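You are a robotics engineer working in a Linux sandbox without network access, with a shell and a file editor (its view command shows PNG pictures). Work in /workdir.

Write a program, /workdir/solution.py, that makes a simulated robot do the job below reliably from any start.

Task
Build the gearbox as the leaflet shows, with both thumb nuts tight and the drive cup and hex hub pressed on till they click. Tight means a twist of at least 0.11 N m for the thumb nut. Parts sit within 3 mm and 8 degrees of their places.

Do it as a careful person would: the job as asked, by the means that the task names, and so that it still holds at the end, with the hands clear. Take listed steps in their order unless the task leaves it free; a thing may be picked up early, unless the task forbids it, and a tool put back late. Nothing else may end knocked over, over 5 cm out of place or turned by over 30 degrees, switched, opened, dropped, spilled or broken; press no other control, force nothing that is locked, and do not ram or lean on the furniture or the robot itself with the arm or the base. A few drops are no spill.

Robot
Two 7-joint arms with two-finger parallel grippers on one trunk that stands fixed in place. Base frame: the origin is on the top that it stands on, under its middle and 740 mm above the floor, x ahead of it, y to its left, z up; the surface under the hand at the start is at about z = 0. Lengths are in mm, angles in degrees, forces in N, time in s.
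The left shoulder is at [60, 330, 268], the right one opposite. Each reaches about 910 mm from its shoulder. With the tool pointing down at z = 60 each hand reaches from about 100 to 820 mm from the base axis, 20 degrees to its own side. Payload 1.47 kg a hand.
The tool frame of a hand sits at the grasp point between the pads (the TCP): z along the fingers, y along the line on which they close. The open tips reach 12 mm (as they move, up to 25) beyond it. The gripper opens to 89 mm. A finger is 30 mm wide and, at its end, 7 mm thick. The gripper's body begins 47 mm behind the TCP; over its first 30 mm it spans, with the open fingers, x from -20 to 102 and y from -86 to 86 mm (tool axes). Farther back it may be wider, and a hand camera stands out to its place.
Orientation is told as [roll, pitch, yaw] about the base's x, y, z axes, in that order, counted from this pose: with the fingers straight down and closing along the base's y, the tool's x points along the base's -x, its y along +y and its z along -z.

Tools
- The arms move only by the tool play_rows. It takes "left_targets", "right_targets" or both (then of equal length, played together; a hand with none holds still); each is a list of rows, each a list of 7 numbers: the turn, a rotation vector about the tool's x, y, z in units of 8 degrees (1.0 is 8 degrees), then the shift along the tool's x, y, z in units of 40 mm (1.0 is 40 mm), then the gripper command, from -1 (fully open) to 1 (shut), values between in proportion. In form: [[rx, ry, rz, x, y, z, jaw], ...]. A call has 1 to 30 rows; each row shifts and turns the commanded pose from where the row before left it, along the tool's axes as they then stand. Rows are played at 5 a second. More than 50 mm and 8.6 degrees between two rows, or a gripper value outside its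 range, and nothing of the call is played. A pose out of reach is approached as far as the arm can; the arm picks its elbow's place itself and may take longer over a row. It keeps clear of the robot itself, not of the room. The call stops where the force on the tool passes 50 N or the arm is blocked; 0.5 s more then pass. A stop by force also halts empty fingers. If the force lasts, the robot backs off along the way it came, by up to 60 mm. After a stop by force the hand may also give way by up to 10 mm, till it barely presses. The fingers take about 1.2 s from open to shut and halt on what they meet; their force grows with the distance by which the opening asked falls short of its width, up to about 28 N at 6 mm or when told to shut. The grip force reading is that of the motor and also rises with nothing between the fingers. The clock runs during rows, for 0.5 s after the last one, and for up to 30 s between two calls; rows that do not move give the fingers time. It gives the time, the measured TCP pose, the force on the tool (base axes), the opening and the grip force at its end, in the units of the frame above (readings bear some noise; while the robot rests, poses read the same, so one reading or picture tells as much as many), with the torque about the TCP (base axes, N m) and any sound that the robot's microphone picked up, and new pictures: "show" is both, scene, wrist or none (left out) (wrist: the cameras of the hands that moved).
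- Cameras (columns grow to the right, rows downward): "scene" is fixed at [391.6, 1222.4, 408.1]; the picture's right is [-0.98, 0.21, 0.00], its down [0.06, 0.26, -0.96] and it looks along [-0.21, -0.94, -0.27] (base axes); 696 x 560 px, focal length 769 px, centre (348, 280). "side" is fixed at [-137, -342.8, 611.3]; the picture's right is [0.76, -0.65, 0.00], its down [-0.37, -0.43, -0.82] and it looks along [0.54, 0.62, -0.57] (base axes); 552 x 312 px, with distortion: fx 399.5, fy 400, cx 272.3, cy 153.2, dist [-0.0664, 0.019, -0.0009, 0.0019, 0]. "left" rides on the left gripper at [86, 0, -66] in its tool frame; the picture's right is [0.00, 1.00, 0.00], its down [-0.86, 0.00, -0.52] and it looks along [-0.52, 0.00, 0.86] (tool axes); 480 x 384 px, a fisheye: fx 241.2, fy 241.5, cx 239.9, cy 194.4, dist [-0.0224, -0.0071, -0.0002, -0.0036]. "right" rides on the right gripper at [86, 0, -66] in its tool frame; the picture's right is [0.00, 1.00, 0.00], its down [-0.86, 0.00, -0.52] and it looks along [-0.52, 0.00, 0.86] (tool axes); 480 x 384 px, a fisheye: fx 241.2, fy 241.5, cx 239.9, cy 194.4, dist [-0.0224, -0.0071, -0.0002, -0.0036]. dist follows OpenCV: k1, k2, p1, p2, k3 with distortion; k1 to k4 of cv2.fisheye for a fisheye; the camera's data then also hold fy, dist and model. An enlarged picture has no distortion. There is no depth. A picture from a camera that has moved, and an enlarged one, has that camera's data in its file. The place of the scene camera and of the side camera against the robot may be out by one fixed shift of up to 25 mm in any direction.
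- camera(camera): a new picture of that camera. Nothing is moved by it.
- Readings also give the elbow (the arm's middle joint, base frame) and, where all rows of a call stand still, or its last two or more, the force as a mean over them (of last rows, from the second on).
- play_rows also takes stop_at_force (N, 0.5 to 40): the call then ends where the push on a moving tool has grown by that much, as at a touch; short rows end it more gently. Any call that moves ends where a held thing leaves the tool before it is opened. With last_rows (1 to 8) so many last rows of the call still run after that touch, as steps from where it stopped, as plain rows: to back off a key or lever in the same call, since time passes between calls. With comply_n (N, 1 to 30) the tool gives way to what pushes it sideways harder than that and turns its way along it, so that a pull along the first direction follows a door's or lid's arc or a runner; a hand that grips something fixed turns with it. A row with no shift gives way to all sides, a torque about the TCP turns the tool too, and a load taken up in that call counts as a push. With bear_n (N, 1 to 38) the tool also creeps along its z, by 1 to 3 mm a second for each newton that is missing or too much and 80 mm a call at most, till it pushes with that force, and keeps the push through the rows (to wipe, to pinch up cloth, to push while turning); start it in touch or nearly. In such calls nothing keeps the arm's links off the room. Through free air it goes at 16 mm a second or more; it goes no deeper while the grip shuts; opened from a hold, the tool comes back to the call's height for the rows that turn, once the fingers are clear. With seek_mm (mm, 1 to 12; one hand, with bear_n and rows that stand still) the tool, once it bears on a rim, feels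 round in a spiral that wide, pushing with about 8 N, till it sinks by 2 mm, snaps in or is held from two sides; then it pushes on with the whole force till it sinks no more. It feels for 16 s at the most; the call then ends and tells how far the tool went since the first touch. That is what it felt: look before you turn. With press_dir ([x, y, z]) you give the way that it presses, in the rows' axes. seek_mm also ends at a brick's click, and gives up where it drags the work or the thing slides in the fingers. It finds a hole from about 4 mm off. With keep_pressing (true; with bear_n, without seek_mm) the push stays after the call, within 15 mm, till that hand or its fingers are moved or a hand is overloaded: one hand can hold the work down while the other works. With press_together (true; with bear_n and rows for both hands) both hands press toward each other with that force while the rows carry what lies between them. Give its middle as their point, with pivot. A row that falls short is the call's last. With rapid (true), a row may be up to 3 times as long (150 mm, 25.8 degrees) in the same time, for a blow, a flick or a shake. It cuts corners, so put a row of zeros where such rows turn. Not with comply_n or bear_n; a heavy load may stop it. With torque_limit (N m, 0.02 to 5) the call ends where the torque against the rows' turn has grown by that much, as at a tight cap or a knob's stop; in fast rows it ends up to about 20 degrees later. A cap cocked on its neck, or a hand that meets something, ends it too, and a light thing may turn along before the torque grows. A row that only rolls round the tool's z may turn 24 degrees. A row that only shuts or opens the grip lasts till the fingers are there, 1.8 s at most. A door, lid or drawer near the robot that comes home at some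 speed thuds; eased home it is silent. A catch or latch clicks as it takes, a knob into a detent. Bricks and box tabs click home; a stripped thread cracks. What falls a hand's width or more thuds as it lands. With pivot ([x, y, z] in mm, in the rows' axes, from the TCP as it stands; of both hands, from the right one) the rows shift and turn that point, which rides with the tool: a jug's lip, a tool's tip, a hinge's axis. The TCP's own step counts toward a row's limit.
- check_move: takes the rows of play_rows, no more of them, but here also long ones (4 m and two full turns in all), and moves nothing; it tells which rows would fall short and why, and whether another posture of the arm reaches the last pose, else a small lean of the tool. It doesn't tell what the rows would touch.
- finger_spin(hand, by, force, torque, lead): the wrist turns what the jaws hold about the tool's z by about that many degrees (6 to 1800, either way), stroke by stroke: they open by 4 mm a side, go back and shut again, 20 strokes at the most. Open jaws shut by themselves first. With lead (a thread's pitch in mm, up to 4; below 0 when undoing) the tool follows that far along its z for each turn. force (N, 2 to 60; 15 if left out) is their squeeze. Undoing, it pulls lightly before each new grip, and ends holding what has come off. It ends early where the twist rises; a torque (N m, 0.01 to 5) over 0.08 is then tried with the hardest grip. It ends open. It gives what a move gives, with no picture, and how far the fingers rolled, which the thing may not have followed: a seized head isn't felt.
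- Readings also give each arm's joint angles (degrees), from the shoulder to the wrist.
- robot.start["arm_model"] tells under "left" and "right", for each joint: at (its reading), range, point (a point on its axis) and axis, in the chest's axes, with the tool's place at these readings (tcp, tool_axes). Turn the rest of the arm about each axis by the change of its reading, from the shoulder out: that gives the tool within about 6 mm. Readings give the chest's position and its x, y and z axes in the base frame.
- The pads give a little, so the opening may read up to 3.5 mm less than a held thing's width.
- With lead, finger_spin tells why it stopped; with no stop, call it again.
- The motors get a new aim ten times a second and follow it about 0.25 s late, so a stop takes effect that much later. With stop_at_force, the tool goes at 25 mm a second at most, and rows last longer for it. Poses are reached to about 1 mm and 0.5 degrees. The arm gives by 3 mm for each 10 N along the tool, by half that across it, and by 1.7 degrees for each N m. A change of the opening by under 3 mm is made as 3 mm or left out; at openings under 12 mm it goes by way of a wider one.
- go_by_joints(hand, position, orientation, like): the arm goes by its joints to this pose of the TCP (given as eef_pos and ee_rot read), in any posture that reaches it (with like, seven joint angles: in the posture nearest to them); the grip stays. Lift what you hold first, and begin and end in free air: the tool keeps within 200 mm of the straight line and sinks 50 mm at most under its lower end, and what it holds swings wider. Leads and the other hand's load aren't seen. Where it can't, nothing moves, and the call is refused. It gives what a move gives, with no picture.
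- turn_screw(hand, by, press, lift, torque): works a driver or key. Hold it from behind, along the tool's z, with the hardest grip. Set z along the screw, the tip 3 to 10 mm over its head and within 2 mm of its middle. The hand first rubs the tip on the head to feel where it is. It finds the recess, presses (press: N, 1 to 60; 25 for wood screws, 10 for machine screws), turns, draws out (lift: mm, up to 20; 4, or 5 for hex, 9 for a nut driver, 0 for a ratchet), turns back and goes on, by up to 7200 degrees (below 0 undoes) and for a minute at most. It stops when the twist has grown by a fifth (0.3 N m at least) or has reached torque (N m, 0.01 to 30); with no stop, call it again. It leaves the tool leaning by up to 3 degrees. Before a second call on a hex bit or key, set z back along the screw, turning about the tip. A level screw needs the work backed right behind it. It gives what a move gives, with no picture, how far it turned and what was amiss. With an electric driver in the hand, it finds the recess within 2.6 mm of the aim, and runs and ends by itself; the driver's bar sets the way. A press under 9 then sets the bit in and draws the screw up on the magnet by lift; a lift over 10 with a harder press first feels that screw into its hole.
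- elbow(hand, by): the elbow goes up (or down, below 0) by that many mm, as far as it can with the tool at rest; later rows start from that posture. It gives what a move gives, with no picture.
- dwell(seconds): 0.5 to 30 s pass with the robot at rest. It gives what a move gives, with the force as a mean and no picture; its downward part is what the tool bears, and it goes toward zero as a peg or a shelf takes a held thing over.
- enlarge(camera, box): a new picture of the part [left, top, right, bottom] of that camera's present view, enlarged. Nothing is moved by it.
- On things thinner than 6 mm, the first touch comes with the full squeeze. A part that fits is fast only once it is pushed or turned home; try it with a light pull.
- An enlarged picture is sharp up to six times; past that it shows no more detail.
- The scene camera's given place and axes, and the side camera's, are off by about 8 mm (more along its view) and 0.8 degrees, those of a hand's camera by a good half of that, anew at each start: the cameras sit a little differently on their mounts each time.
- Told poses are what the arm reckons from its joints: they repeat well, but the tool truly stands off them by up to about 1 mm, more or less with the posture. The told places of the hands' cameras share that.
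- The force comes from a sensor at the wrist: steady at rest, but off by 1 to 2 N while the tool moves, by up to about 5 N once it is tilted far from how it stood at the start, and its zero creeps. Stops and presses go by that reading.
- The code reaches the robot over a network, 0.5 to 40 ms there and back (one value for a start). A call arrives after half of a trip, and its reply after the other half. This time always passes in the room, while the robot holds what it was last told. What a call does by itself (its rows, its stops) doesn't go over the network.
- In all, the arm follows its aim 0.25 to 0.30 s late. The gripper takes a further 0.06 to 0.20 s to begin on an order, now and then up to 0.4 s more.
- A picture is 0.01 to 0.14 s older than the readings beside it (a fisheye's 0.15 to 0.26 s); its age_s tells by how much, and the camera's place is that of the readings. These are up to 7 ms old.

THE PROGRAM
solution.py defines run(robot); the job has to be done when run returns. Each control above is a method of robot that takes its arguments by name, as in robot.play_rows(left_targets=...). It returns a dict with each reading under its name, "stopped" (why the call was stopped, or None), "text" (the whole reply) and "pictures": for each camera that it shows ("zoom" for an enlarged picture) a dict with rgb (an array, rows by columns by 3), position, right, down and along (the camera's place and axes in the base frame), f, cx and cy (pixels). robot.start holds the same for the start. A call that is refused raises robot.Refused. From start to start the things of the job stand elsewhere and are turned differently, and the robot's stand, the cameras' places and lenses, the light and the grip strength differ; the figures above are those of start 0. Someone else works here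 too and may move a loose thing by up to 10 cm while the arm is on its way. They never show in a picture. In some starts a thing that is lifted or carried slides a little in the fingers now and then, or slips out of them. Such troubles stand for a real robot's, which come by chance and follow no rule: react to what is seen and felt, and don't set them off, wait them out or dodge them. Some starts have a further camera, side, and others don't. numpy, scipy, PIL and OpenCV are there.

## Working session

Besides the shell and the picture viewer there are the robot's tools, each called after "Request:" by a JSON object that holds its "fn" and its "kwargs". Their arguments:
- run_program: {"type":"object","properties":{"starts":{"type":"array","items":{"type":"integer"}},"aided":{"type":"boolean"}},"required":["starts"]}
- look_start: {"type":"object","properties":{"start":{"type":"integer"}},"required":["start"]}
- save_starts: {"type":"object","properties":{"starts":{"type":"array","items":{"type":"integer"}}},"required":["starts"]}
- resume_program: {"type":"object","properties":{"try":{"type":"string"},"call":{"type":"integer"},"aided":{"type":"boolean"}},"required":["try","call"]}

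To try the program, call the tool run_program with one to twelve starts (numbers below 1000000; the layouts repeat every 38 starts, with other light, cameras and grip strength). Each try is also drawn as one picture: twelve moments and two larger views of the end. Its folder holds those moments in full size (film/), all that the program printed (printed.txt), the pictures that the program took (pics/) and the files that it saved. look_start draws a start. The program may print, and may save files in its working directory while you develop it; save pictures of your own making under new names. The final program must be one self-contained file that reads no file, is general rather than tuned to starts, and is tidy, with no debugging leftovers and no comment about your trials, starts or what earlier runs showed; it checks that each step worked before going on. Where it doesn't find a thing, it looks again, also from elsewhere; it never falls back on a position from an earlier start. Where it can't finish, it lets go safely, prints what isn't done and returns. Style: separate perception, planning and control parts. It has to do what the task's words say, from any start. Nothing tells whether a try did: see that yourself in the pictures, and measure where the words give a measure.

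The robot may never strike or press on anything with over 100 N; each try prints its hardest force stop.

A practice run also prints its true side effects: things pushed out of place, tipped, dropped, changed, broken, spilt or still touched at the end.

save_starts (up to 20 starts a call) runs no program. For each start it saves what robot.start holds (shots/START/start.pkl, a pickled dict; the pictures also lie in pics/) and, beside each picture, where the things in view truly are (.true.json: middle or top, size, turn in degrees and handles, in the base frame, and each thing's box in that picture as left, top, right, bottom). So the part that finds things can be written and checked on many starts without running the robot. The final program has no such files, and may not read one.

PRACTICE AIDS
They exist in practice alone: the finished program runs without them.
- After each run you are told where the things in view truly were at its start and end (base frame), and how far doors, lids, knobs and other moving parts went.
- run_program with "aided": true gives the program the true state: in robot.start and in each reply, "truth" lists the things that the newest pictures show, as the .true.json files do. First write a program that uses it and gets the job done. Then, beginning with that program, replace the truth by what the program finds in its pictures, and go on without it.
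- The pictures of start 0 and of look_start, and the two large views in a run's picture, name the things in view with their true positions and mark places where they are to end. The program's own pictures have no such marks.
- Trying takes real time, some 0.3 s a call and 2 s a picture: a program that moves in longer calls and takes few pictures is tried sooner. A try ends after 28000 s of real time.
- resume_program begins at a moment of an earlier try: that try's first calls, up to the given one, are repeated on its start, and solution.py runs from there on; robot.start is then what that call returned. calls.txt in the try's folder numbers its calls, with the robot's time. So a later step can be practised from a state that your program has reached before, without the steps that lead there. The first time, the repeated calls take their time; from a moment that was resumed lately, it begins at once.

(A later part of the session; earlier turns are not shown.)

```bash
cd /workdir && cat src/60_job.py
```

```text
# ======================================================================================
# The job
# ======================================================================================

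STRAIGHT_UP = (shift(z=LIFT),)
GROPES = ((), polygon(4, 1.3), polygon(6, 2.2))


class Job:
    """Builds the gearbox step by step, and checks each step before it goes on."""

    def __init__(self, robot):
        self.bench = Bench()
        self.arms = {hand: Arm(robot, hand) for hand in HANDS}
        self.eyes = Eyes(robot, self.arms, self.bench)
        self.planner = Planner(self.arms, self.bench)
        self.lost_near = None
        self.steps = [("find the kit", self.survey), ("bring the base within both hands' reach", self.place_base)]
        for seat in SEATS:
            self.steps.append((f"fit the {seat.name}", partial(self.install, seat)))
            if seat in NUTS:
                self.steps.append((f"tighten the {seat.name}", partial(self.tighten, seat)))
            if seat in CAPS:
                self.steps.append((f"press the {seat.name} home", partial(self.press, seat)))

    def run(self):
        while self.steps and self.attempt(*self.steps[0]):
            del self.steps[0]
        self.attempt("take the hands away", self.withdraw)
        print("Not done: " + "; ".join(name for name, _ in self.steps) if self.steps else "The gearbox is built.")

    def attempt(self, name, step):
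        """Tries a step till it has worked, and learns from each try that has not."""
        self.planner.forgive()
        for _ in range(14):
            try:
                self.free_hands()
                if step():
                    return True
            except Failed as failure:
                print(f"{name}: {failure}")
                self.lost_near = failure.near if isinstance(failure, Lost) else None
                if isinstance(failure, Balked):
                    self.planner.shun(failure.hand, failure.tool, failure.joints)
        return False

    # ---- getting about ----

    def go(self, hand, posture, alone=True):
        if alone:
            self.park(other_hand(hand))
        if not is_near(self.arms[hand].tool, posture.tool, 1.5, 1):
            route = self.planner.route(hand, posture)
            if not route:
                raise Balked(f"there is no free route for the {hand} arm", hand, posture.tool)
            self.arms[hand].follow(route)

    def park(self, hand):
        self.go(hand, self.planner.parking(hand), alone=False)

    def free_hands(self):
        """Lets go of whatever a step that went wrong has left in the hands, and lifts them."""
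        for arm in sorted(self.arms.values(), key=lambda arm: -arm.tool[2, 3]):
            if arm.way_out:
                if not arm.load:
                    arm.set_fingers(max(arm.opening, min(arm.width + 7, OPEN), 16))
                arm.back_out()
            if arm.load:
                self.set_down(arm)

    def withdraw(self):
        for hand in HANDS:
            self.park(hand)
        return True

    # ---- finding things ----

    def survey(self):
        for arm in sorted(self.arms.values(), key=lambda arm: abs(arm.tool[1, 3])):
            if not self.bench.base:
                arm.move(shift(z=max(0, 370 - arm.tool[2, 3])) @ arm.tool, step=20, settle=True)
                self.go(arm.hand, self.planner.overview(arm.hand), alone=False)
        for hand in HANDS:
            if not self.bench.base:
                self.eyes.find_leaflets(hand)
        for hand in HANDS:
            self.eyes.search(hand, [BASE])
        self.find(BASE)
        for hand in sorted(HANDS, key=lambda hand: -self.planner.base_distance(hand)):
            if self.planner.base_distance(hand) < 620:
                self.calibrate(hand)
        if not self.eyes.corrections:
            raise Failed("neither camera gets near the base")
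        for hand in sorted(self.eyes.corrections, key=self.planner.base_distance):
            if any(map(self.bench.missing, KINDS)):
                self.go(hand, self.planner.overview(hand))
                self.eyes.find_leaflets(hand)
                self.eyes.search(hand, KINDS, least=CERTAIN)
        self.bench.note_span()
        self.look_round(KINDS, 6)
        return True

    def calibrate(self, hand):
        """Works out how the hand's camera sits on its mount, from three views of the base."""
        sightings, eyes = [], []
        for reach in (270, 185, 225, 250, 205):
            _, posture = self.planner.lookout([hand], self.bench.heart(self.bench.base), reach, eyes)
            if posture and len(sightings) < 3:
                self.go(hand, posture)
                eyes.append(self.arms[hand].eye)
                sightings += filter(None, [self.eyes.sight_base(hand)])
        if len(sightings) >= 2:
            self.eyes.calibrate(hand, sightings)
            self.planner.hands = list(self.eyes.corrections)
        elif len(eyes) >= 3:
            self.bench.things.remove(self.bench.base)
            raise Failed("the base is not where it was seen")

    def find(self, kind):
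        """Makes sure that the place of a part of this kind is known."""
        self.look_round([kind], 14)
        if not self.bench.all(kind):
            raise Failed(f"the {kind.name} is nowhere to be seen")

    def look_round(self, kinds, most):
        """Looks for what is missing of these kinds from one place after another."""
        hands = [arm.hand for arm in self.arms.values() if arm.load] or self.planner.hands
        eyes = []
        for count, (target, reach) in enumerate(self.planner.search_targets(self.lost_near)[:most]):
            if not any(map(self.bench.missing, kinds)):
                break
            hand, posture = self.planner.lookout(hands, target, reach, eyes)
            if posture:
                self.go(hand, posture)
                eyes.append(self.arms[hand].eye)
                self.eyes.search(hand, kinds, askew=count > 0 and len(kinds) == 1)
                if self.bench.span:
                    self.bench.note_span()

    # ---- carrying parts ----

    def take(self, kind, choose):
        """Takes a part of this kind in the way that choose picks, after a close look; gives the arm."""
        self.find(kind)
        things, seen_by = self.bench.all(kind), []
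        for _ in range(6):
            transfer = (seen_by and choose(things, seen_by[-1:])) or choose(things, self.planner.hands)
            if not transfer:
                self.free(things[0])
                raise Lost(f"the {kind.name} was hemmed in", self.bench.heart(things[0]))
            arm, things = self.arms[transfer.take.hand], [transfer.thing]
            if seen_by[-1:] == [arm.hand] and is_near(arm.tool, transfer.take.above.tool, 25, 20):
                break
            arm.set_fingers(transfer.take.opening)
            self.go(arm.hand, transfer.take.above)
            if seen_by[-2:] == [arm.hand] * 2:
                break
            self.examine(arm.hand, transfer.thing)
            seen_by.append(arm.hand)
        else:
            raise Failed(f"the {kind.name} looks different each time")
        self.close_on(transfer.take, transfer.hold.width, f"the {kind.name}")
        hold = replace(transfer.hold, tool=transfer.hold.tool @ inverse(transfer.take.at.tool) @ arm.tool)
        arm.load = Load(kind, self.bench.model(kind), hold)
        self.bench.things.remove(transfer.thing)
        arm.back_out()
        return arm

    def examine(self, hand, thing):
        for rack in self.bench.near(thing, RACK_DEPTHS):
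            self.eyes.check_rack(hand, rack)
        self.eyes.check(hand, thing)

    def free(self, thing):
        """Has another look at a part that the fingers cannot get round, and then makes room round it."""
        before = thing.pose
        hand, posture = self.planner.lookout(self.planner.hands, self.bench.heart(thing), 200,
                                             [arm.eye for arm in self.arms.values()])
        if posture:
            self.go(hand, posture)
            self.examine(hand, thing)
        if distance(before[:3, 3], thing.pose[:3, 3]) > 3:
            return
        if not any(map(self.shove, [thing] + self.bench.near(thing, (COVER, BASE)))):
            raise Failed(f"neither hand can get at the {thing.kind.name}")

    def shove(self, thing):
        """Slides a thing away from its neighbours with the shut fingers, and tells whether there was a way."""
        stop, push = self.planner.shove(thing)
        if stop:
            arm = self.arms[stop.hand]
            arm.set_fingers(0)
            self.go(arm.hand, stop.above)
            if arm.enter(stop):
                back = pose(-6 * unit(push[:3, 3]))
                arm.way_out = [back, shift(z=LIFT) @ back]
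                arm.move(push @ stop.at.tool, step=5, stop_at_force=6)
                thing.pose = back @ arm.tool @ inverse(stop.at.tool) @ thing.pose
            arm.back_out()
            self.eyes.check(arm.hand, thing)
        return bool(stop)

    def close_on(self, stop, width, what):
        """Comes down to a stop and shuts the fingers on something of this width."""
        arm = self.arms[stop.hand]
        arm.set_fingers(stop.opening)
        if not arm.enter(stop):
            raise Balked(f"the fingers met something on the way to {what}", stop.hand, stop.at.tool)
        arm.set_fingers(0)
        if not arm.grips(width):
            raise Balked(f"the fingers shut to {arm.width} mm on {what}", stop.hand, stop.at.tool)

    def check_load(self, arm):
        """Measures how the part lies in the fingers."""
        seen = self.eyes.check_load(arm.hand)
        if seen is None:
            raise Failed(f"the {arm.load.kind.name} does not show in the fingers")
        arm.load.hold = replace(arm.load.hold, tool=inverse(seen) @ arm.tool)

    def let_go(self, arm, opening):
        arm.load, arm.way_out = None, STRAIGHT_UP
        arm.set_fingers(opening)
        arm.back_out()

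    def set_down(self, arm, goals=NO_POSES):
        """Sets the part in the hand down, on its way to these poses."""
        load = arm.load
        stop = self.planner.way_down(arm.hand, load, goals)
        self.go(arm.hand, stop.above)
        arm.move(stop.above.tool, shift(z=8) @ stop.at.tool, step=5, stop_at_force=4)
        arm.move(shift(z=-2) @ stop.at.tool, step=2, stop_at_force=3)
        self.bench.things.append(Thing(load.kind, arm.tool @ inverse(load.hold.tool)))
        self.let_go(arm, stop.opening)

    def place_base(self):
        """Moves the base if the hands cannot both work on the thumb nuts where it stands."""
        self.find(BASE)
        if not self.planner.can_tighten(self.bench.base.pose):
            places = self.planner.better_places()
            arm = self.take(BASE, partial(self.planner.way_to, places))
            self.set_down(arm, places)
            self.eyes.check(arm.hand, self.bench.base)
            for hand in (arm.hand, other_hand(arm.hand)):
                self.calibrate(hand)
            return False
        for hand in set(HANDS) - set(self.eyes.corrections):
            self.calibrate(hand)
        return len(self.eyes.corrections) == len(HANDS)

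    # ---- fitting parts ----

    def install(self, seat):
        """Brings a part to its seat; where one grip will not do, sets it down on the way."""
        self.find(BASE)
        if seat in self.bench.built:
            return self.inspect(seat)
        self.find(seat.kind)
        if self.bench.adopt(seat):
            return self.inspect(seat)
        arm = self.take(seat.kind, partial(self.planner.way_to, self.planner.seat_goals(seat)))
        for asides in GROPES:
            stop = self.line_up(arm, seat)
            if not stop:
                break
            if self.lower(arm, seat, stop, asides):
                self.bench.build(seat, seat.home)
                self.let_go(arm, stop.opening)
                return self.inspect(seat, arm.hand)
            print(f"the {seat.name} did not go in")
            self.planner.shun(arm.hand, stop.at.tool)
            arm.move(stop.above.tool, step=20, settle=True)
        self.set_down(arm, self.planner.seat_goals(seat))
        return False

    def line_up(self, arm, seat):
        """Measures the part and its seat from close above; gives the stop, or None if there is none."""
        def plan():
            return self.planner.nearest(self.planner.leaves(arm.hand, arm.load.hold, self.planner.seat_goals(seat)))

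        stop = plan()
        for _ in range(4):
            if not stop:
                break
            self.go(arm.hand, self.planner.vantage(stop, 70 * (seat is LID)))
            self.check_load(arm)
            try:
                self.eyes.check(arm.hand, self.bench.base)
            except Lost as lost:
                self.lost_near = lost.near
                self.find(BASE)
                stop = plan()
                continue
            earlier, stop = stop, plan()
            if stop and is_near(earlier.above.tool, stop.above.tool, 20, 16):
                return stop
        return None

    def lower(self, arm, seat, stop, asides):
        """Lowers the part into its seat, or else this far beside it; tells whether it went in far enough."""
        def tool_at(height, aside=(0, 0)):
            return shift(*aside, height - seat.enough - 1) @ stop.at.tool

        if not is_near(arm.tool, stop.above.tool, 20, 16):
            arm.move(stop.above.tool, step=20)
        arm.move(stop.above.tool, tool_at(seat.meet + 3), step=5, stop_at_force=seat.force)
        for aside in ((0, 0), *asides):
            if any(aside):
                arm.move(tool_at(seat.meet + 3, aside), step=5)
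            for harder in (1, 1.5, 2)[:2 if any(aside) else 3]:
                arm.move(tool_at(seat.lowest, aside), step=2, stop_at_force=harder * seat.force)
                if arm.tool[2, 3] < tool_at(seat.enough)[2, 3]:
                    return True
        return False

    def inspect(self, seat, hand=None):
        """Looks whether the part stands in its seat, if need be from other sides."""
        eyes = []
        for _ in range(3):
            if not hand:
                place = apply(self.bench.base.pose, seat.pose()[:3, 3])
                hand, posture = self.planner.lookout(HANDS, place, 190, eyes)
                if not posture:
                    break
                self.go(hand, posture)
            self.eyes.check(hand, self.bench.base)
            height = self.eyes.seated_height(hand, seat)
            if height is not None and height < seat.highest:
                if seat in NUTS + CAPS:
                    self.bench.build(seat, height)
                return True
            eyes.append(self.arms[hand].eye)
            hand = None
        self.bench.build(seat, None)
        raise Lost(f"the {seat.name} does not stand in its place", self.bench.heart(self.bench.base))

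    # ---- the thumb nuts ----

    def tighten(self, seat):
        """One hand holds the gearbox by its other end while the other turns the nut down."""
        self.find(BASE)
        if seat not in self.bench.built:
            return self.install(seat) and False
        plan = self.planner.tightening(seat, self.bench.base.pose, self.bench.built)
        if not plan:
            return self.place_base() and False
        holder, spinner = self.arms[plan.holder.hand], self.arms[plan.spinner.hand]
        before = self.bench.base.pose
        holder.set_fingers(plan.holder.opening)
        self.go(holder.hand, plan.holder.above)
        self.eyes.check(holder.hand, self.bench.base)
        if not is_near(before, self.bench.base.pose, 4, 3):
            return False
        self.close_on(carried(plan.holder, before, self.bench.base.pose), plan.width, "the gearbox")
        spinner.set_fingers(NUT_OPENING)
        self.go(spinner.hand, plan.spinner.above, alone=False)
        self.eyes.check(spinner.hand, self.bench.base)
        start = plan.spinner.at.tool.copy()
        start[:2, 3] = apply(self.bench.base.pose, (seat.x, 0, NUT_GRIP_HEIGHT))[:2]
        stop = replace(plan.spinner, at=Posture(start, plan.spinner.at.joints),
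                       above=Posture(shift(z=LIFT) @ start, plan.spinner.above.joints))
        self.run_down(stop, plan.arc)
        self.bench.build(seat, NUT_SEATED)
        self.let_go(spinner, NUT_OPENING)
        self.park(spinner.hand)
        self.let_go(holder, plan.holder.opening)
        return self.inspect(seat, holder.hand) and self.bench.built[seat] < NUT_SEATED + 1.5

    def run_down(self, stop, arc):
        """Turns a nut in quick strokes till it bears, and then slowly till it is tight."""
        arm = self.arms[stop.hand]
        self.close_on(stop, NUT_WIDTH, "the thumb nut")
        for _ in range(int(3600 / arc)):
            if arm.stroke(arc, NUT_OPENING, torque_limit=0.1) and self.nip_up(stop, arc):
                return
            if not arm.grips(NUT_WIDTH):
                raise Failed(f"the fingers shut to {arm.width} mm on the thumb nut")
        raise Failed("the nut turns on and on")

    def nip_up(self, stop, arc):
        """Turns a nut by small steps till it has twice resisted enough; gives up if it still runs freely."""
        arm, twists = self.arms[stop.hand], []
        for surplus in (1.28, 1.2, 1.12):
            zero = self.grip_anew(stop, arc)
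            for _ in range(7):
                arm.play(rolls(8, 4.1) + [STILL])
                twists.append(arm.twist - zero)
                if sum(twist >= surplus * NUT_TWIST for twist in twists) >= 2:
                    return True
            if max(twists) < 0.4 * NUT_TWIST:
                self.grip_anew(stop, arc)
                return False
        raise Failed(f"the fingers slip on the nut at {max(twists):.2f} N m")

    def grip_anew(self, stop, arc):
        """Goes back to the start of a stroke and grips the nut; gives the twist that the empty hand reads."""
        arm = self.arms[stop.hand]
        arm.set_fingers(NUT_OPENING)
        zero = arm.twist
        turned = wrap(heading((inverse(stop.at.tool) @ arm.aim)[:, 0]) - arc / 2) + arc / 2
        arm.play(rolls(-turned, 23.9))
        arm.move(stop.at.tool)
        zero = (zero + arm.twist) / 2
        arm.set_fingers(0)
        return zero

    # ---- the drive cup and the hex hub ----

    def press(self, seat):
        """Presses a cap down its shaft with the shut fingertips, till it clicks."""
        self.find(BASE)
        if seat not in self.bench.built:
            return self.install(seat) and False
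        stop = self.planner.pressing(seat)
        arm = self.arms[stop.hand]
        arm.set_fingers(0)
        self.go(arm.hand, stop.above)
        self.eyes.check(arm.hand, self.bench.base)
        stop = self.planner.pressing(seat)
        if stop.hand != arm.hand or not is_near(arm.tool, stop.above.tool, 20, 16):
            return False
        snaps, arm.way_out = arm.snaps, STRAIGHT_UP
        if not arm.move(stop.above.tool, shift(z=15) @ stop.at.tool, step=5, stop_at_force=4):
            arm.move(shift(z=-1) @ stop.at.tool, step=2, stop_at_force=4)
        for force in (15, 25, 35):
            if arm.snaps == snaps:
                arm.bear(force)
        foot = arm.tool[2, 3] - tip_reach(0) - seat.kind.shape.hull[:, 2].max()
        arm.let_up()
        arm.set_fingers(40)
        self.bench.build(seat, max(foot, CAP_PRESSED))
        return self.inspect(seat, arm.hand) and abs(foot - CAP_PRESSED) < (2.2 if arm.snaps > snaps else 1.3)


def carried(stop, before, now):
    """The stop, moved along with a thing that has gone from one pose to another."""
    motion = now @ inverse(before)
    return replace(stop, at=Posture(motion @ stop.at.tool, stop.at.joints),
                   above=Posture(motion @ stop.above.tool, stop.above.joints))


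def run(robot):
    Job(robot).run()
```

```bash
cd /workdir && cat src/40_plan.py
```

```text
# ======================================================================================
# Planning: holds, postures and routes
# ======================================================================================

LIFT = 75.0
MOST_TILT = 61.0
DROPS = (0.0, 5.0, 11.0)
CORNERS = (0, -12, 12)
NUT_GRIP_HEIGHT, NUT_OPENING = 55.0, 22.0
NO_POSES = np.empty((0, 4, 4))
SPINS = np.array([turn("z", angle) for angle in range(0, 360, 15)])


@dataclass(frozen=True, eq=False)
class Hold:
    """How a part lies in the hand: the tool's pose in the part's frame, and the width gripped."""
    tool: np.ndarray
    width: float
    cost: float = 0.0


@dataclass(eq=False)
class Posture:
    tool: np.ndarray
    joints: np.ndarray


@dataclass(eq=False)
class Stop:
    """Where a hand works on a part, with the posture above from which it comes, at the last straight down."""
    hand: str
    at: Posture
    above: Posture
    opening: float
    cost: float
    straight: float

    @property
    def way_in(self):
        return self.above.tool, shift(z=min(self.straight, LIFT / 2)) @ self.at.tool, self.at.tool

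    @property
    def way_out(self):
        """The shifts by which the hand leaves again."""
        return [tool @ inverse(self.at.tool) for tool in self.way_in[1::-1]]


@dataclass(eq=False)
class Transfer:
    thing: Thing
    hold: Hold
    take: Stop
    cost: float


@dataclass(eq=False)
class Tightening:
    """One hand holds the gearbox; the other rolls through an arc, starting at its stop."""
    holder: Stop
    width: float
    spinner: Stop
    arc: float
    cost: float


def other_hand(hand):
    return HANDS[hand == HANDS[0]]


def pad_pose(width, tilt, corner, yaw=0.0):
    """The tool's pose when a point near the end of its pads lies at the origin."""
    return leaning(yaw, tilt) @ shift(-corner, 0, 4 - tip_reach(width))


@cache
def holds_of(kind):
    """The ways to grip a part firmly, without a finger or the hand's body running into it."""
    holds = []
    tilts = range(-165, 181, 15) if kind.round else range(-60, 61, 15)
    for section, tilt, corner in itertools.product(kind.sections, tilts, CORNERS):
        axis = upright_line((section.x, 0), section.foot, section.top, 0.25)[:, :3]
        for (rank, height), yaw in itertools.product(enumerate(section.heights), section.yaws):
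            tool = shift(section.x, 0, height) @ pad_pose(section.width, tilt, corner, yaw)
            x, _, z = apply(inverse(tool), axis).T
            within = tip_reach(section.width) - z
            touch = 0.25 * np.sum((np.abs(x) <= PAD_HALF_WIDTH) & (within >= 0) & (within <= PAD_LENGTH))
            if touch >= 3.5:
                on_edge = corner != 0 and abs(wrap(tilt, 180)) < 30
                holds.append(Hold(tool, section.width, section.cost + 0.25 * rank + on_edge + 2 / touch))
    if kind in (CUP, HUB, NUT, BEARING):
        length = kind.shape.hull[:, 2].max()
        holds += [Hold(shift(z=length / 2) @ turn("y", 90) @ pad_pose(length, tilt, corner, yaw), length, 1.5)
                  for tilt, corner, yaw in itertools.product(range(-60, 31, 15), CORNERS, (90, 270))]
    return [hold for hold in holds
            if (kind.plain.gap(hand_balls(hold.width).at(hold.tool).centres) - hand_balls(hold.width).radii).min() > -0.7]


def turns_of(kind, where, step=12):
    """The poses that a part at this pose cannot be told from, as far as gripping it goes.

    Of a part that lies or leans, they are so many spins apart; by default the fingers close on the level.
    """
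    if not kind.round:
        return where[None]
    axis = where[:3, 2]
    if abs(axis[2]) > 0.98:
        level = np.diag([1.0, np.sign(axis[2]), np.sign(axis[2])])
        return pose(where[:3, 3], turn_onto(level[2], axis) @ level) @ SPINS
    across = unit(np.cross(UP, axis))
    return pose(where[:3, 3], np.column_stack([np.cross(across, axis), across, axis])) @ SPINS[::step]


def slid(way, length):
    """Shifts at close steps along a straight way."""
    return np.array([pose(each * way) for each in np.linspace(0, length, int(length / 3) + 2)])


def lifted(tools, lift, straight):
    """The tools raised by lift. Above the height straight they also draw back from where they point."""
    moved = tools.copy()
    moved[:, :3, 3] += lift * UP - 1.1 * max(lift - straight, 0) * unit(tools[:, :3, 2] * (1, 1, 0))
    return moved


def leans_of(tools):
    return np.degrees(np.arccos(np.clip(-tools[:, 2, 2], -1, 1)))


def lean_cost(leans):
    return (leans / 45) ** 2 + np.clip((leans - 5) / 25, 0, 0.4)


def ranked_holds(kind, starts, goals):
    """The holds with which the tool stays upright enough at both ends, each with its least cost."""
    ranked = []
    for hold in holds_of(kind):
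        leans = np.array([leans_of(poses @ hold.tool).min(initial=180) for poses in (starts, goals)])
        if leans.max() <= MOST_TILT:
            ranked.append((hold.cost + lean_cost(leans).sum(), hold))
    return sorted(ranked, key=lambda entry: entry[0])


def leeway(balls, obstacles, most=12):
    """For each placing of the balls: how many margins they keep from the top and each obstacle."""
    gaps = [balls.centres[..., 2]]
    for obstacle in obstacles:
        gaps.append(obstacle.gap(balls.centres, balls.radii + most * balls.margins))
    return np.array([((gap - balls.radii) / balls.margins).min(axis=-1) for gap in gaps])


def crowding(leeways):
    """The cost of coming this near to things; infinite where a margin is not kept."""
    return np.where(leeways.min(axis=0) >= 1, np.sum(1 / np.clip(leeways, 1, 12) - 1 / 12, axis=0), np.inf)


def effort(joints, goal):
    return float(np.abs((goal - joints) * (1, 1, 1, 1, 0.6, 0.6, 0.4)).max()) / 150


def cheapest(options):
    return min(options, key=lambda option: option.cost, default=None)


class Planner:
    """Finds postures and routes that keep the arms clear of the bench's things and of each other."""

    def __init__(self, arms, bench):
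        self.arms, self.bench = arms, bench
        self.hands = list(HANDS)
        self.forgive()

    # ---- the room ----

    def fixtures(self):
        """What does not move, with the room round each arm's stand that the robot itself keeps out of."""
        stands = [each for arm in self.arms.values() for each in (arm.kinematics.stand, arm.kinematics.guard)]
        return self.bench.furniture() + self.bench.unknown() + stands

    def obstacles(self, hand, without=None):
        """What is in this hand's way once the other is parked."""
        other = other_hand(hand)
        parked = self.parking(other)
        return (self.fixtures() + self.bench.loose(without)
                + [self.arms[other].kinematics.body(parked.joints, parked.tool, OPEN)])

    def arm_leeway(self, hand, joints, balls, obstacles):
        """The leeway of the forearm, and that of the hand's balls from their own upper arm."""
        kinematics = self.arms[hand].kinematics
        upper, fore = kinematics.links(joints)
        apart = np.linalg.norm(balls.centres[:, :, None] - upper.centres[:, None], axis=3)
        own = (apart - LINK_RADIUS - balls.radii[:, None]).min(axis=(1, 2)) / 5
        barred = [np.linalg.norm(fore.centres[:, 0] - wrist, axis=1) / 25 for wrist in self.barred[hand]]
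        return np.vstack([leeway(fore, [each for each in obstacles if each is not kinematics.stand]), own, *barred])

    def postures(self, hand, tools, balls, obstacles, seeds=None):
        """The joint angles for these tool poses, and their costs."""
        kinematics = self.arms[hand].kinematics
        joints, solved = kinematics.solve(tools, seeds)
        placed = balls.at(tools)
        cost = (crowding(leeway(placed, obstacles)) + crowding(self.arm_leeway(hand, joints, placed, obstacles))
                + 8 / (np.abs(kinematics.slack(joints)) + 10) + np.maximum(20 - np.abs(joints[:, 5]), 0) / 10
                + np.minimum(np.abs(joints[:, 2]) / 5, 2)
                + np.maximum(np.abs(joints[:, 0]) - 65, 0) / 10)
        offs = np.abs(tools[:, None] - np.reshape(self.shunned[hand], (-1, 4, 4))) / (0.4, 0.4, 0.4, 25)
        near, same = ((offs.max(axis=(2, 3)) < share).sum(axis=1) for share in (1, 0.35))
        return joints, np.where(solved & (same < 2), cost + 3 * near, np.inf)

    def shun(self, hand, tool, refused=None):
        """Makes later plans avoid a pose, and keep the wrist from where these refused joints would have it."""
        if refused is None:
            self.shunned[hand].append(tool)
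        else:
            self.barred[hand].append(self.arms[hand].kinematics.links(refused)[1].centres[0, 0])

    def forgive(self):
        self.shunned, self.barred = ({hand: [] for hand in HANDS} for _ in range(2))

    def parking(self, hand):
        """A posture high up and to the arm's own side, where it is out of the other's way."""
        shoulder = self.arms[hand].kinematics.shoulder
        tools = np.array([shift(*shoulder[:2], 350) @ turn("z", bearing * np.sign(shoulder[1])) @ shift(330) @ leaning(180)
                          for bearing in (60, 40, 20, 0, -15)])
        joints, cost = self.postures(hand, tools, hand_balls(OPEN), self.fixtures())
        best = np.argmax(np.r_[np.isfinite(cost[:-1]), True])
        return Posture(tools[best], joints[best])

    # ---- looking ----

    def overview(self, hand):
        """A posture from which the camera sees the bench in front of its arm, up to the leaflets."""
        kinematics = self.arms[hand].kinematics
        side = np.sign(kinematics.shoulder[1])
        kit = self.bench.heart(self.bench.base)[1] * side if self.bench.base else 290
        tool = shift(400, side * np.clip(kit, 60, 290), 370) @ leaning(180)
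        return Posture(tool, kinematics.solve(tool[None])[0][0])

    def base_distance(self, hand):
        return distance(self.bench.base.pose[:2, 3], self.arms[hand].kinematics.shoulder[:2])

    def search_targets(self, near):
        """Points at which to look for a missing part, each with the distance to look from."""
        low, high = self.bench.span or (-300, 300)
        ys = np.linspace(low + 40, high - 40, int(max(high - low, 0) / 260) + 2)
        grid = [np.array([x, y, 0.0]) for x in (140, 400) for y in ys]
        if near is None:
            return [(point, reach) for reach in (400, 330, 440) for point in grid]
        grid.sort(key=lambda point: distance(point, near))
        return [(near * (1, 1, 0), reach) for reach in (290, 230, 400)] + [(point, reach) for reach in (400, 330) for point in grid]

    def lookout(self, hands, target, reach, earlier=()):
        """A hand and a posture from which its camera sees the target, unlike the earlier eyes."""
        options = []
        for hand in hands:
            arm, obstacles = self.arms[hand], self.obstacles(hand)
            yaws, leans = np.array(list(itertools.product(range(0, 360, 20), (0, -20, 18)))).T
            back = pose(-apply(arm.mount, (0, 0, reach)))
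            tools = np.array([pose(target) @ leaning(yaw, lean) @ back for yaw, lean in zip(yaws, leans)])
            joints, costs = self.postures(hand, tools, arm.balls(), obstacles)
            screens = self.bench.furniture() + [each.kinematics.stand for each in self.arms.values()] + obstacles[-1:]
            for k in np.flatnonzero(np.isfinite(costs)):
                eye = (tools[k] @ arm.mount)[:3, 3]
                novelty = min([angle_between(eye - target, other - target) for other in earlier] + [50])
                cost = costs[k] + abs(leans[k]) / 30 + effort(arm.joints, joints[k]) - novelty / 10
                if not in_the_way(screens, eye, target[None])[0]:
                    options.append((cost, hand, Posture(tools[k], joints[k])))
        for _, hand, posture in sorted(options, key=lambda option: option[0])[:6]:
            if self.route(hand, posture, self.obstacles(hand)):
                return hand, posture
        return None, None

    def vantage(self, stop, aside=0.0):
        """A posture near the one above a stop, from which the camera sees the place past the load."""
        above = stop.above.tool
        back = pose(above[:3, 2] * (1, 1, 0) * LIFT / above[2, 2] * (above[2, 0] < -0.3))
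        tools = np.array([back @ above @ shift(0, side) for side in (aside, -aside)])
        joints, cost = self.postures(stop.hand, tools, self.arms[stop.hand].balls(), self.obstacles(stop.hand),
                                     [stop.above.joints] * 2)
        best = cost.argmin()
        return Posture(tools[best], joints[best]) if np.isfinite(cost[best]) else stop.above

    # ---- taking and leaving parts ----

    def stops(self, hand, tools, width, opening, obstacles, straight=LIFT):
        """Those of these tool poses that the hand can come down to, from this height straight down."""
        balls = hand_balls(opening, width)
        tools = tools[leans_of(tools) <= MOST_TILT]
        for lift in (0, min(straight, 7), 12, 20, 32, 50):
            if len(tools):
                tools = tools[leeway(balls.at(lifted(tools, lift, straight)), obstacles).min(axis=0) >= 1]
        if not len(tools):
            return []
        raised = lifted(tools, LIFT, straight)
        joints, cost = self.postures(hand, tools, balls, obstacles)
        above, cost_above = self.postures(hand, raised, balls, obstacles, joints)
        cost += 0.3 * cost_above + lean_cost(leans_of(tools)) + 2 * np.maximum(-tools[:, 2, 0] - 0.5, 0)
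        smooth = (np.abs(above - joints) < (70, 40, 70, 40, 40, 40, 40)).all(axis=1)
        return [Stop(hand, Posture(tools[k], joints[k]), Posture(raised[k], above[k]), opening, cost[k], straight)
                for k in np.flatnonzero(np.isfinite(cost) & smooth)]

    def takes(self, hand, thing, hold):
        """The stops at which the hand gets this hold, with nothing else between its fingers."""
        tools, obstacles = turns_of(thing.kind, thing.pose, 1) @ hold.tool, self.obstacles(hand)
        tools = tools[leeway(hand_balls(hold.width).at(tools), self.bench.loose(thing)).min(axis=0) >= 0.5]
        for straight, (rank, play) in itertools.product(self.straights(thing), enumerate((12, 7))):
            if stops := self.stops(hand, tools, hold.width, hold.width + play, obstacles, straight):
                return [replace(stop, cost=stop.cost + 0.5 * rank) for stop in stops]
        return []

    def straights(self, thing):
        """How far to go straight up from a thing. Beside an arm's stand, just enough to lift it off its rack."""
        heart = self.bench.heart(thing)
        if min(arm.kinematics.guard.gap(heart[None], np.inf)[0] for arm in self.arms.values()) > 70:
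            return [LIFT]
        return [LIFT, max([0.0] + [RACK_DEPTHS[rack.kind] for rack in self.bench.near(thing, RACK_DEPTHS)])]

    def leaves(self, hand, hold, goals, without=None):
        return self.stops(hand, goals @ hold.tool, hold.width, max(hold.width + 7, 16), self.obstacles(hand, without))

    def nearest(self, stops):
< truncated lines 320-335 >
...end(Transfer(thing, hold, take, cost))
                    enough = min(enough, max(least + 0.3, cost - 3.0))
        return cheapest(options)

    def way_to(self, goals, things, hands):
        """How to take one of these things toward these poses, in one go or by way of a rest, if at all."""
        base = self.bench.base.pose[:3, 3]
        things = sorted(things, key=lambda thing: distance(thing.pose[:3, 3], base))
        transfers = itertools.chain(
            (self.transfer(thing, goals, hands) for thing in things),
            (self.transfer(thing, rests, hands) for thing in things
             for rests in self.stages(self.bench.model(thing.kind), goals, thing)))
        return next(filter(None, transfers), None)

    def shove(self, thing):
        """A stop beside a thing, and the push from there that slides it into the open, if there is one."""
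        kind, around = self.bench.model(thing.kind), self.fixtures() + self.bench.loose(thing)
        body = Balls(apply(thing.pose, kind.flesh[::len(kind.flesh) // 300 + 1]), 0.0, 1.0)
        slides = []
        for way, length in itertools.product(np.c_[polygon(18, 1.0), np.zeros(18)], (30, 55, 85)):
            rooms = leeway(body.at(slid(way, length)), around, 40)[1:].min(axis=0)
            if rooms.min() > min(rooms[0], 2) - 2 and rooms[-1] > rooms[0] + 4:
                slides.append((length / 8 - min(rooms[-1], 35), way, length))
        for (_, way, length), hand in itertools.product(sorted(slides, key=lambda slide: slide[0]), self.hands):
            for stop in sorted(self.behind(hand, thing, way), key=lambda stop: stop.cost):
                tools = slid(way, length + 6) @ stop.at.tool
                tools = np.vstack([tools, slid(UP, LIFT)[::4] @ pose(-6 * way) @ tools[-1]])
                _, costs = self.postures(hand, tools, hand_balls(0), self.obstacles(hand, thing),
                                         [stop.at.joints] * len(tools))
                if np.isfinite(costs).all():
                    return stop, pose((length + 6) * way)
        return None, None

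    def behind(self, hand, thing, way):
        """The stops from which shut fingers can push a thing this way."""
        kind, tools = self.bench.model(thing.kind), []
        low = np.r_[self.bench.heart(thing)[:2], apply(thing.pose, kind.flesh)[:, 2].min() + 8]
        for yaw, tilt, side in itertools.product(range(0, 360, 90), range(-60, 61, 30), (0, -7, 7)):
            centred = pose(low + side * np.cross(UP, way)) @ pad_pose(0, tilt, 12 * np.sign(tilt), heading(way) + yaw)
            backed = slid(-way, kind.shape.size + 45) @ centred
            clear = leeway(hand_balls(0).at(backed), [Obstacle(kind.plain, thing.pose, 3.0)])[1] >= 1
            tools += list(backed[clear][:1])
        return [stop for straight in (LIFT, 0.0)
                for stop in self.stops(hand, np.array(tools).reshape(-1, 4, 4), 0, 0, self.obstacles(hand), straight)]

    def way_down(self, hand, load, goals):
        """Where to set a load down on its way to these poses."""
        stages = self.stages(load.model, goals)
        if load.kind is BASE:
            stages = itertools.chain([goals], stages)
        if stop := next(filter(None, (self.nearest(self.leaves(hand, load.hold, rests)) for rests in stages)), None):
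            return stop
        raise Failed(f"there is no room to set the {load.kind.name} down")

    def stages(self, kind, goals, thing=None):
        """Sets of poses in which to set a part down on its way to the goals; the better sets come first."""
        tilts = sorted(tilt for tilt in kind.rests if not thing or tilt < tilt_of(thing.pose) + 30)
        rests = [self.rests(kind, tilt, thing) for tilt in tilts]
        for poses in itertools.chain((self.handy(kind, each, goals, thing) for each in rests), rests):
            yield from (shift(z=drop) @ poses for drop in DROPS if len(poses))

    def handy(self, kind, rests, goals, thing):
        """Those of these resting poses from which one grip brings a part to one of the goals."""
        poses = []
        for (_, hold), hand in itertools.product(ranked_holds(kind, rests, goals), self.hands):
            if len(poses) < 12 and self.leaves(hand, hold, goals, thing):
                stops = self.stops(hand, rests @ hold.tool, hold.width, hold.width + 12, self.obstacles(hand, thing))
                poses += [turns_of(kind, stop.at.tool @ inverse(hold.tool))
                          for stop in sorted(stops, key=lambda stop: stop.cost)[:6]]
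        return np.vstack(poses + [NO_POSES])

    def pressing(self, seat):
        """The stop at which shut fingertips stand on a cap that is pressed home."""
        top = self.bench.base.pose @ seat.pose(CAP_PRESSED + seat.kind.shape.hull[:, 2].max())
        tools = pose(top[:3, 3]) @ SPINS @ leaning(0) @ shift(z=-tip_reach(0))
        stop = self.nearest([stop for hand in HANDS
                             for stop in self.stops(hand, tools, 0, 0, self.obstacles(hand, self.bench.base))])
        if not stop:
            raise Failed(f"neither hand can press on the {seat.name}")
        return stop

    def seat_goals(self, seat):
        return turns_of(seat.kind, self.bench.base.pose @ seat.pose(seat.enough + 1))

    def free_spots(self, without=None):
        """Points of the bench that both hands reach, and how much room there is round each."""
        spots = np.array([(x, y, 0.0) for x in range(160, 480, 20) for y in range(-300, 301, 20)])
        away = np.array([np.linalg.norm((spots - arm.kinematics.shoulder)[:, :2], axis=1) for arm in self.arms.values()])
        spots = spots[(away.min(axis=0) > 250) & (away.max(axis=0) < 660)]
        room = np.min([each.gap(spots + 5 * UP, np.inf) for each in self.fixtures() + self.bench.loose(without)], axis=0)
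        return spots, room

    def rests(self, kind, tilt, without=None):
        """Poses at a few roomy spots in which a part can be set down at this tilt."""
        spots, room = self.free_spots(without)
        worth = np.minimum(room, kind.shape.size + 70) - np.abs(spots[:, 1]) / 10
        worth[room < kind.shape.size + 8] = -np.inf
        goals = []
        for _ in range(3):
            spot = spots[worth.argmax()]
            if np.isfinite(worth.max()):
                yaws = range(0, 360, 30) if tilt % 180 or not kind.round else (0,)
                goals += [turns_of(kind, kind.resting(tilt, yaw, spot)) for yaw in yaws]
            worth[np.linalg.norm(spots - spot, axis=1) < 70] = -np.inf
        return np.vstack(goals + [NO_POSES])

    # ---- the thumb nuts ----

    def tightening(self, seat, base, built):
        """How to hold the gearbox at this pose by its other end, and turn the nut of this seat."""
        far = next(other for other in NUTS if other is not seat)
        height, width = (NUT_SEATED + 9, 17.3) if far in built else (NUT_SEATED + 6, 4.9)
        grips = np.array([base @ far.pose(height) @ spin @ pad_pose(width, tilt, -12)
                          for spin in SPINS for tilt in (-60, -50, -35)])
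        shut = Stack([(BASE.shape, np.zeros(3), True)]
                     + [(other.kind.plain, other.pose()[:3, 3], True) for other in GEARS + [LID]])
        room = self.fixtures() + self.bench.loose(self.bench.base)
        options = []
        for spinner in HANDS:
            circle = self.circle(spinner, pose((base @ seat.pose(NUT_GRIP_HEIGHT))[:3, 3]), room)
            if circle:
                holders = self.stops(other_hand(spinner), grips, width, width + 14, room + [Obstacle(shut, base)])
                for holder in sorted(holders, key=lambda stop: stop.cost)[:24]:
                    options += self.free_arc(circle, holder, width)
        for option in sorted(options, key=lambda option: option.cost)[:12]:
            hand, around = option.spinner.hand, room + [Obstacle(shut, base), self.body_at(option.holder)]
            if self.route(hand, option.spinner.above, around, self.parking(hand)):
                return option
        return None

    def body_at(self, stop):
        return self.arms[stop.hand].kinematics.body(stop.at.joints, stop.at.tool, stop.opening)

    def circle(self, hand, centre, obstacles):
        """The stops round a nut, in the order of tightening, over the range of the last joint."""
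        tools = np.array([centre @ pad_pose(NUT_OPENING, 0, 0, yaw) for yaw in range(0, 360, 12)])
        stops = [stop for stop in self.stops(hand, tools, NUT_OPENING, NUT_OPENING, obstacles) if abs(stop.at.joints[6]) < 160]
        return sorted(stops, key=lambda stop: stop.at.joints[6] * self.arms[hand].kinematics.sense)

    def free_arc(self, circle, holder, width):
        """The longest run of stops in the circle that keeps clear of the holding arm, if any will do."""
        hand, other = circle[0].hand, [self.body_at(holder)]
        free = np.ones(len(circle), bool)
        for postures in zip(*((stop.at, stop.above) for stop in circle)):
            balls = hand_balls(NUT_OPENING).at(np.array([posture.tool for posture in postures]))
            joints = np.array([posture.joints for posture in postures])
            free &= np.vstack([leeway(balls, other), self.arm_leeway(hand, joints, balls, other)]).min(axis=0) >= 1
        rolls = np.array([stop.at.joints[6] for stop in circle])[free]
        runs = np.split(np.flatnonzero(free), np.flatnonzero(np.abs(np.diff(rolls)) > 13) + 1)
        run = max(runs, key=len)
        run = run[max(0, len(run) - 23) // 2:][:23]
        if len(run) < 10:
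            return []
        first = circle[run[0]]
        return [Tightening(holder, width, first, 12.0 * (len(run) - 1), holder.cost + first.cost + 60 / len(run))]

    def can_tighten(self, base):
        return all(self.tightening(seat, base, NUTS[:k]) for k, seat in enumerate(NUTS))

    def better_places(self):
        """A few free poses for the base at which both hands can work on both nuts."""
        spots, _ = self.free_spots()
        poses = np.array([pose(spot) @ spin for spot in spots for spin in SPINS[:12:2]])
        inner = Balls(np.array([(x, 0, 5.0) for x, _ in LOBES]), np.array(LOBES)[:, 1], None).at(poses)
        room = np.min([(each.gap(inner.centres, 90) - inner.radii).min(axis=1)
                       for each in self.fixtures() + self.bench.loose(self.bench.base)], axis=0)
        worth = np.minimum(room, 35) - np.abs(poses[:, 1, 3]) / 8 - np.abs(poses[:, 0, 3] - 300) / 10
        roomy = (poses[k] for k in np.argsort(-worth)[:60] if room[k] > 12)
        places = list(itertools.islice(filter(self.can_tighten, roomy), 3))
        if not places:
            raise Failed("there is no free place for the base that both hands reach")
        return np.array(places + [place @ SPINS[12] for place in places])

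    # ---- routes ----

    def route(self, hand, goal, obstacles=None, start=None):
        """Postures through which the arm can swing to the goal with what it holds, if there are any.

        From a given start, only the plain routes are tried.
        """
        arm, plain = self.arms[hand], start is not None
        start = start or Posture(arm.tool, arm.joints)
        obstacles = obstacles or self.fixtures() + self.bench.loose() + [self.arms[other_hand(hand)].body()]
        ends = self.route_leeway(hand, np.array([start.joints, goal.joints]), obstacles).min(axis=1)
        ends = np.where(ends > 1, 0.7 * ends, 1.3 * np.minimum(ends, 0) - 1)

        @cache
        def room(a, b):
            least = self.route_leeway(hand, between(a.joints, b.joints), obstacles).min(axis=1)
            return least[least < ends].min(initial=np.inf)

        first, last = self.raised(hand, start), self.raised(hand, goal)
        middles = self.waypoints(hand, start.joints, goal.joints)
        routes = ([[]] + [[via] for via in first + last] + [list(vias) for vias in zip(first, last)]
                  + [[via] for via in middles] + [[a, via, b] for a, b in zip(first, last) for via in middles])
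        detours = ([a, via, b] for via in self.detours(hand, start.joints, goal.joints, obstacles)
                   for a, b in ((start, goal), (first[0], last[0])))
        for wanted, tried in ((3, routes[:10]), (1, routes[:10] if plain else itertools.chain(routes, detours))):
            for vias in tried:
                if all(room(a, b) >= wanted for a, b in itertools.pairwise([start, *vias, goal])):
                    return [via for via in vias if via is not start and via is not goal] + [goal]
        return None

    def route_leeway(self, hand, joints, obstacles):
        arm = self.arms[hand]
        balls = arm.balls().at(arm.kinematics.forward(joints)[0])
        balls = Balls(balls.centres, balls.radii, np.maximum(balls.margins, 3))
        return np.vstack([leeway(balls, obstacles), self.arm_leeway(hand, joints, balls, obstacles)])

    def raised(self, hand, posture):
        """Postures higher up than this one, the higher ones also nearer to the middle of the reach."""
        kinematics = self.arms[hand].kinematics
        outward = (posture.tool[:3, 3] - kinematics.shoulder) * (1, 1, 0)
        back = unit(outward) * np.clip(400 - np.linalg.norm(outward), -80, 80)
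        tools = np.array([pose(share * back + lift * UP) @ posture.tool for share, lift in ((0, 50), (0.5, 110), (1, 200))])
        joints, solved = kinematics.solve(tools, [posture.joints] * len(tools))
        return [Posture(tools[k], joints[k]) if solved[k] else posture for k in range(len(tools))]

    def waypoints(self, hand, start, goal):
        """Upright postures over the bench through which to go round things."""
        kinematics = self.arms[hand].kinematics
        tools = np.array([shift(*kinematics.shoulder[:2], height) @ turn("z", bearing) @ shift(radius) @ leaning(180)
                          for radius, height in ((400, 200), (330, 330))
                          for bearing in ((start[0] + goal[0]) / 2 * kinematics.sense, 0)])
        upright, _ = kinematics.solve(tools)
        joints = np.vstack([np.c_[upright[:, :6], np.full(len(upright), roll)] for roll in (goal[6], start[6], 0)])
        return [Posture(*each) for each in zip(kinematics.forward(joints)[0], joints)]

    def detours(self, hand, start, goal, obstacles):
        """Roomy postures scattered round the way from one posture to another."""
        kinematics, random = self.arms[hand].kinematics, np.random.default_rng(0)
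        joints = start + random.random((400, 1)) * (goal - start) + random.normal(size=(400, 7)) * (25, 15, 5, 15, 5, 15, 60)
        joints = joints[kinematics.slack(joints) > 0]
        joints = joints[self.route_leeway(hand, joints, obstacles).min(axis=0) > 3][:50]
        yield from (Posture(*each) for each in zip(kinematics.forward(joints)[0], joints))


def between(start, goal):
    """Joint angles at close steps from one posture to another."""
    steps = np.abs((goal - start) / (1.5, 1.5, 1.5, 1.5, 3, 3, 6)).max()
    return np.linspace(start, goal, int(steps) + 2)
```

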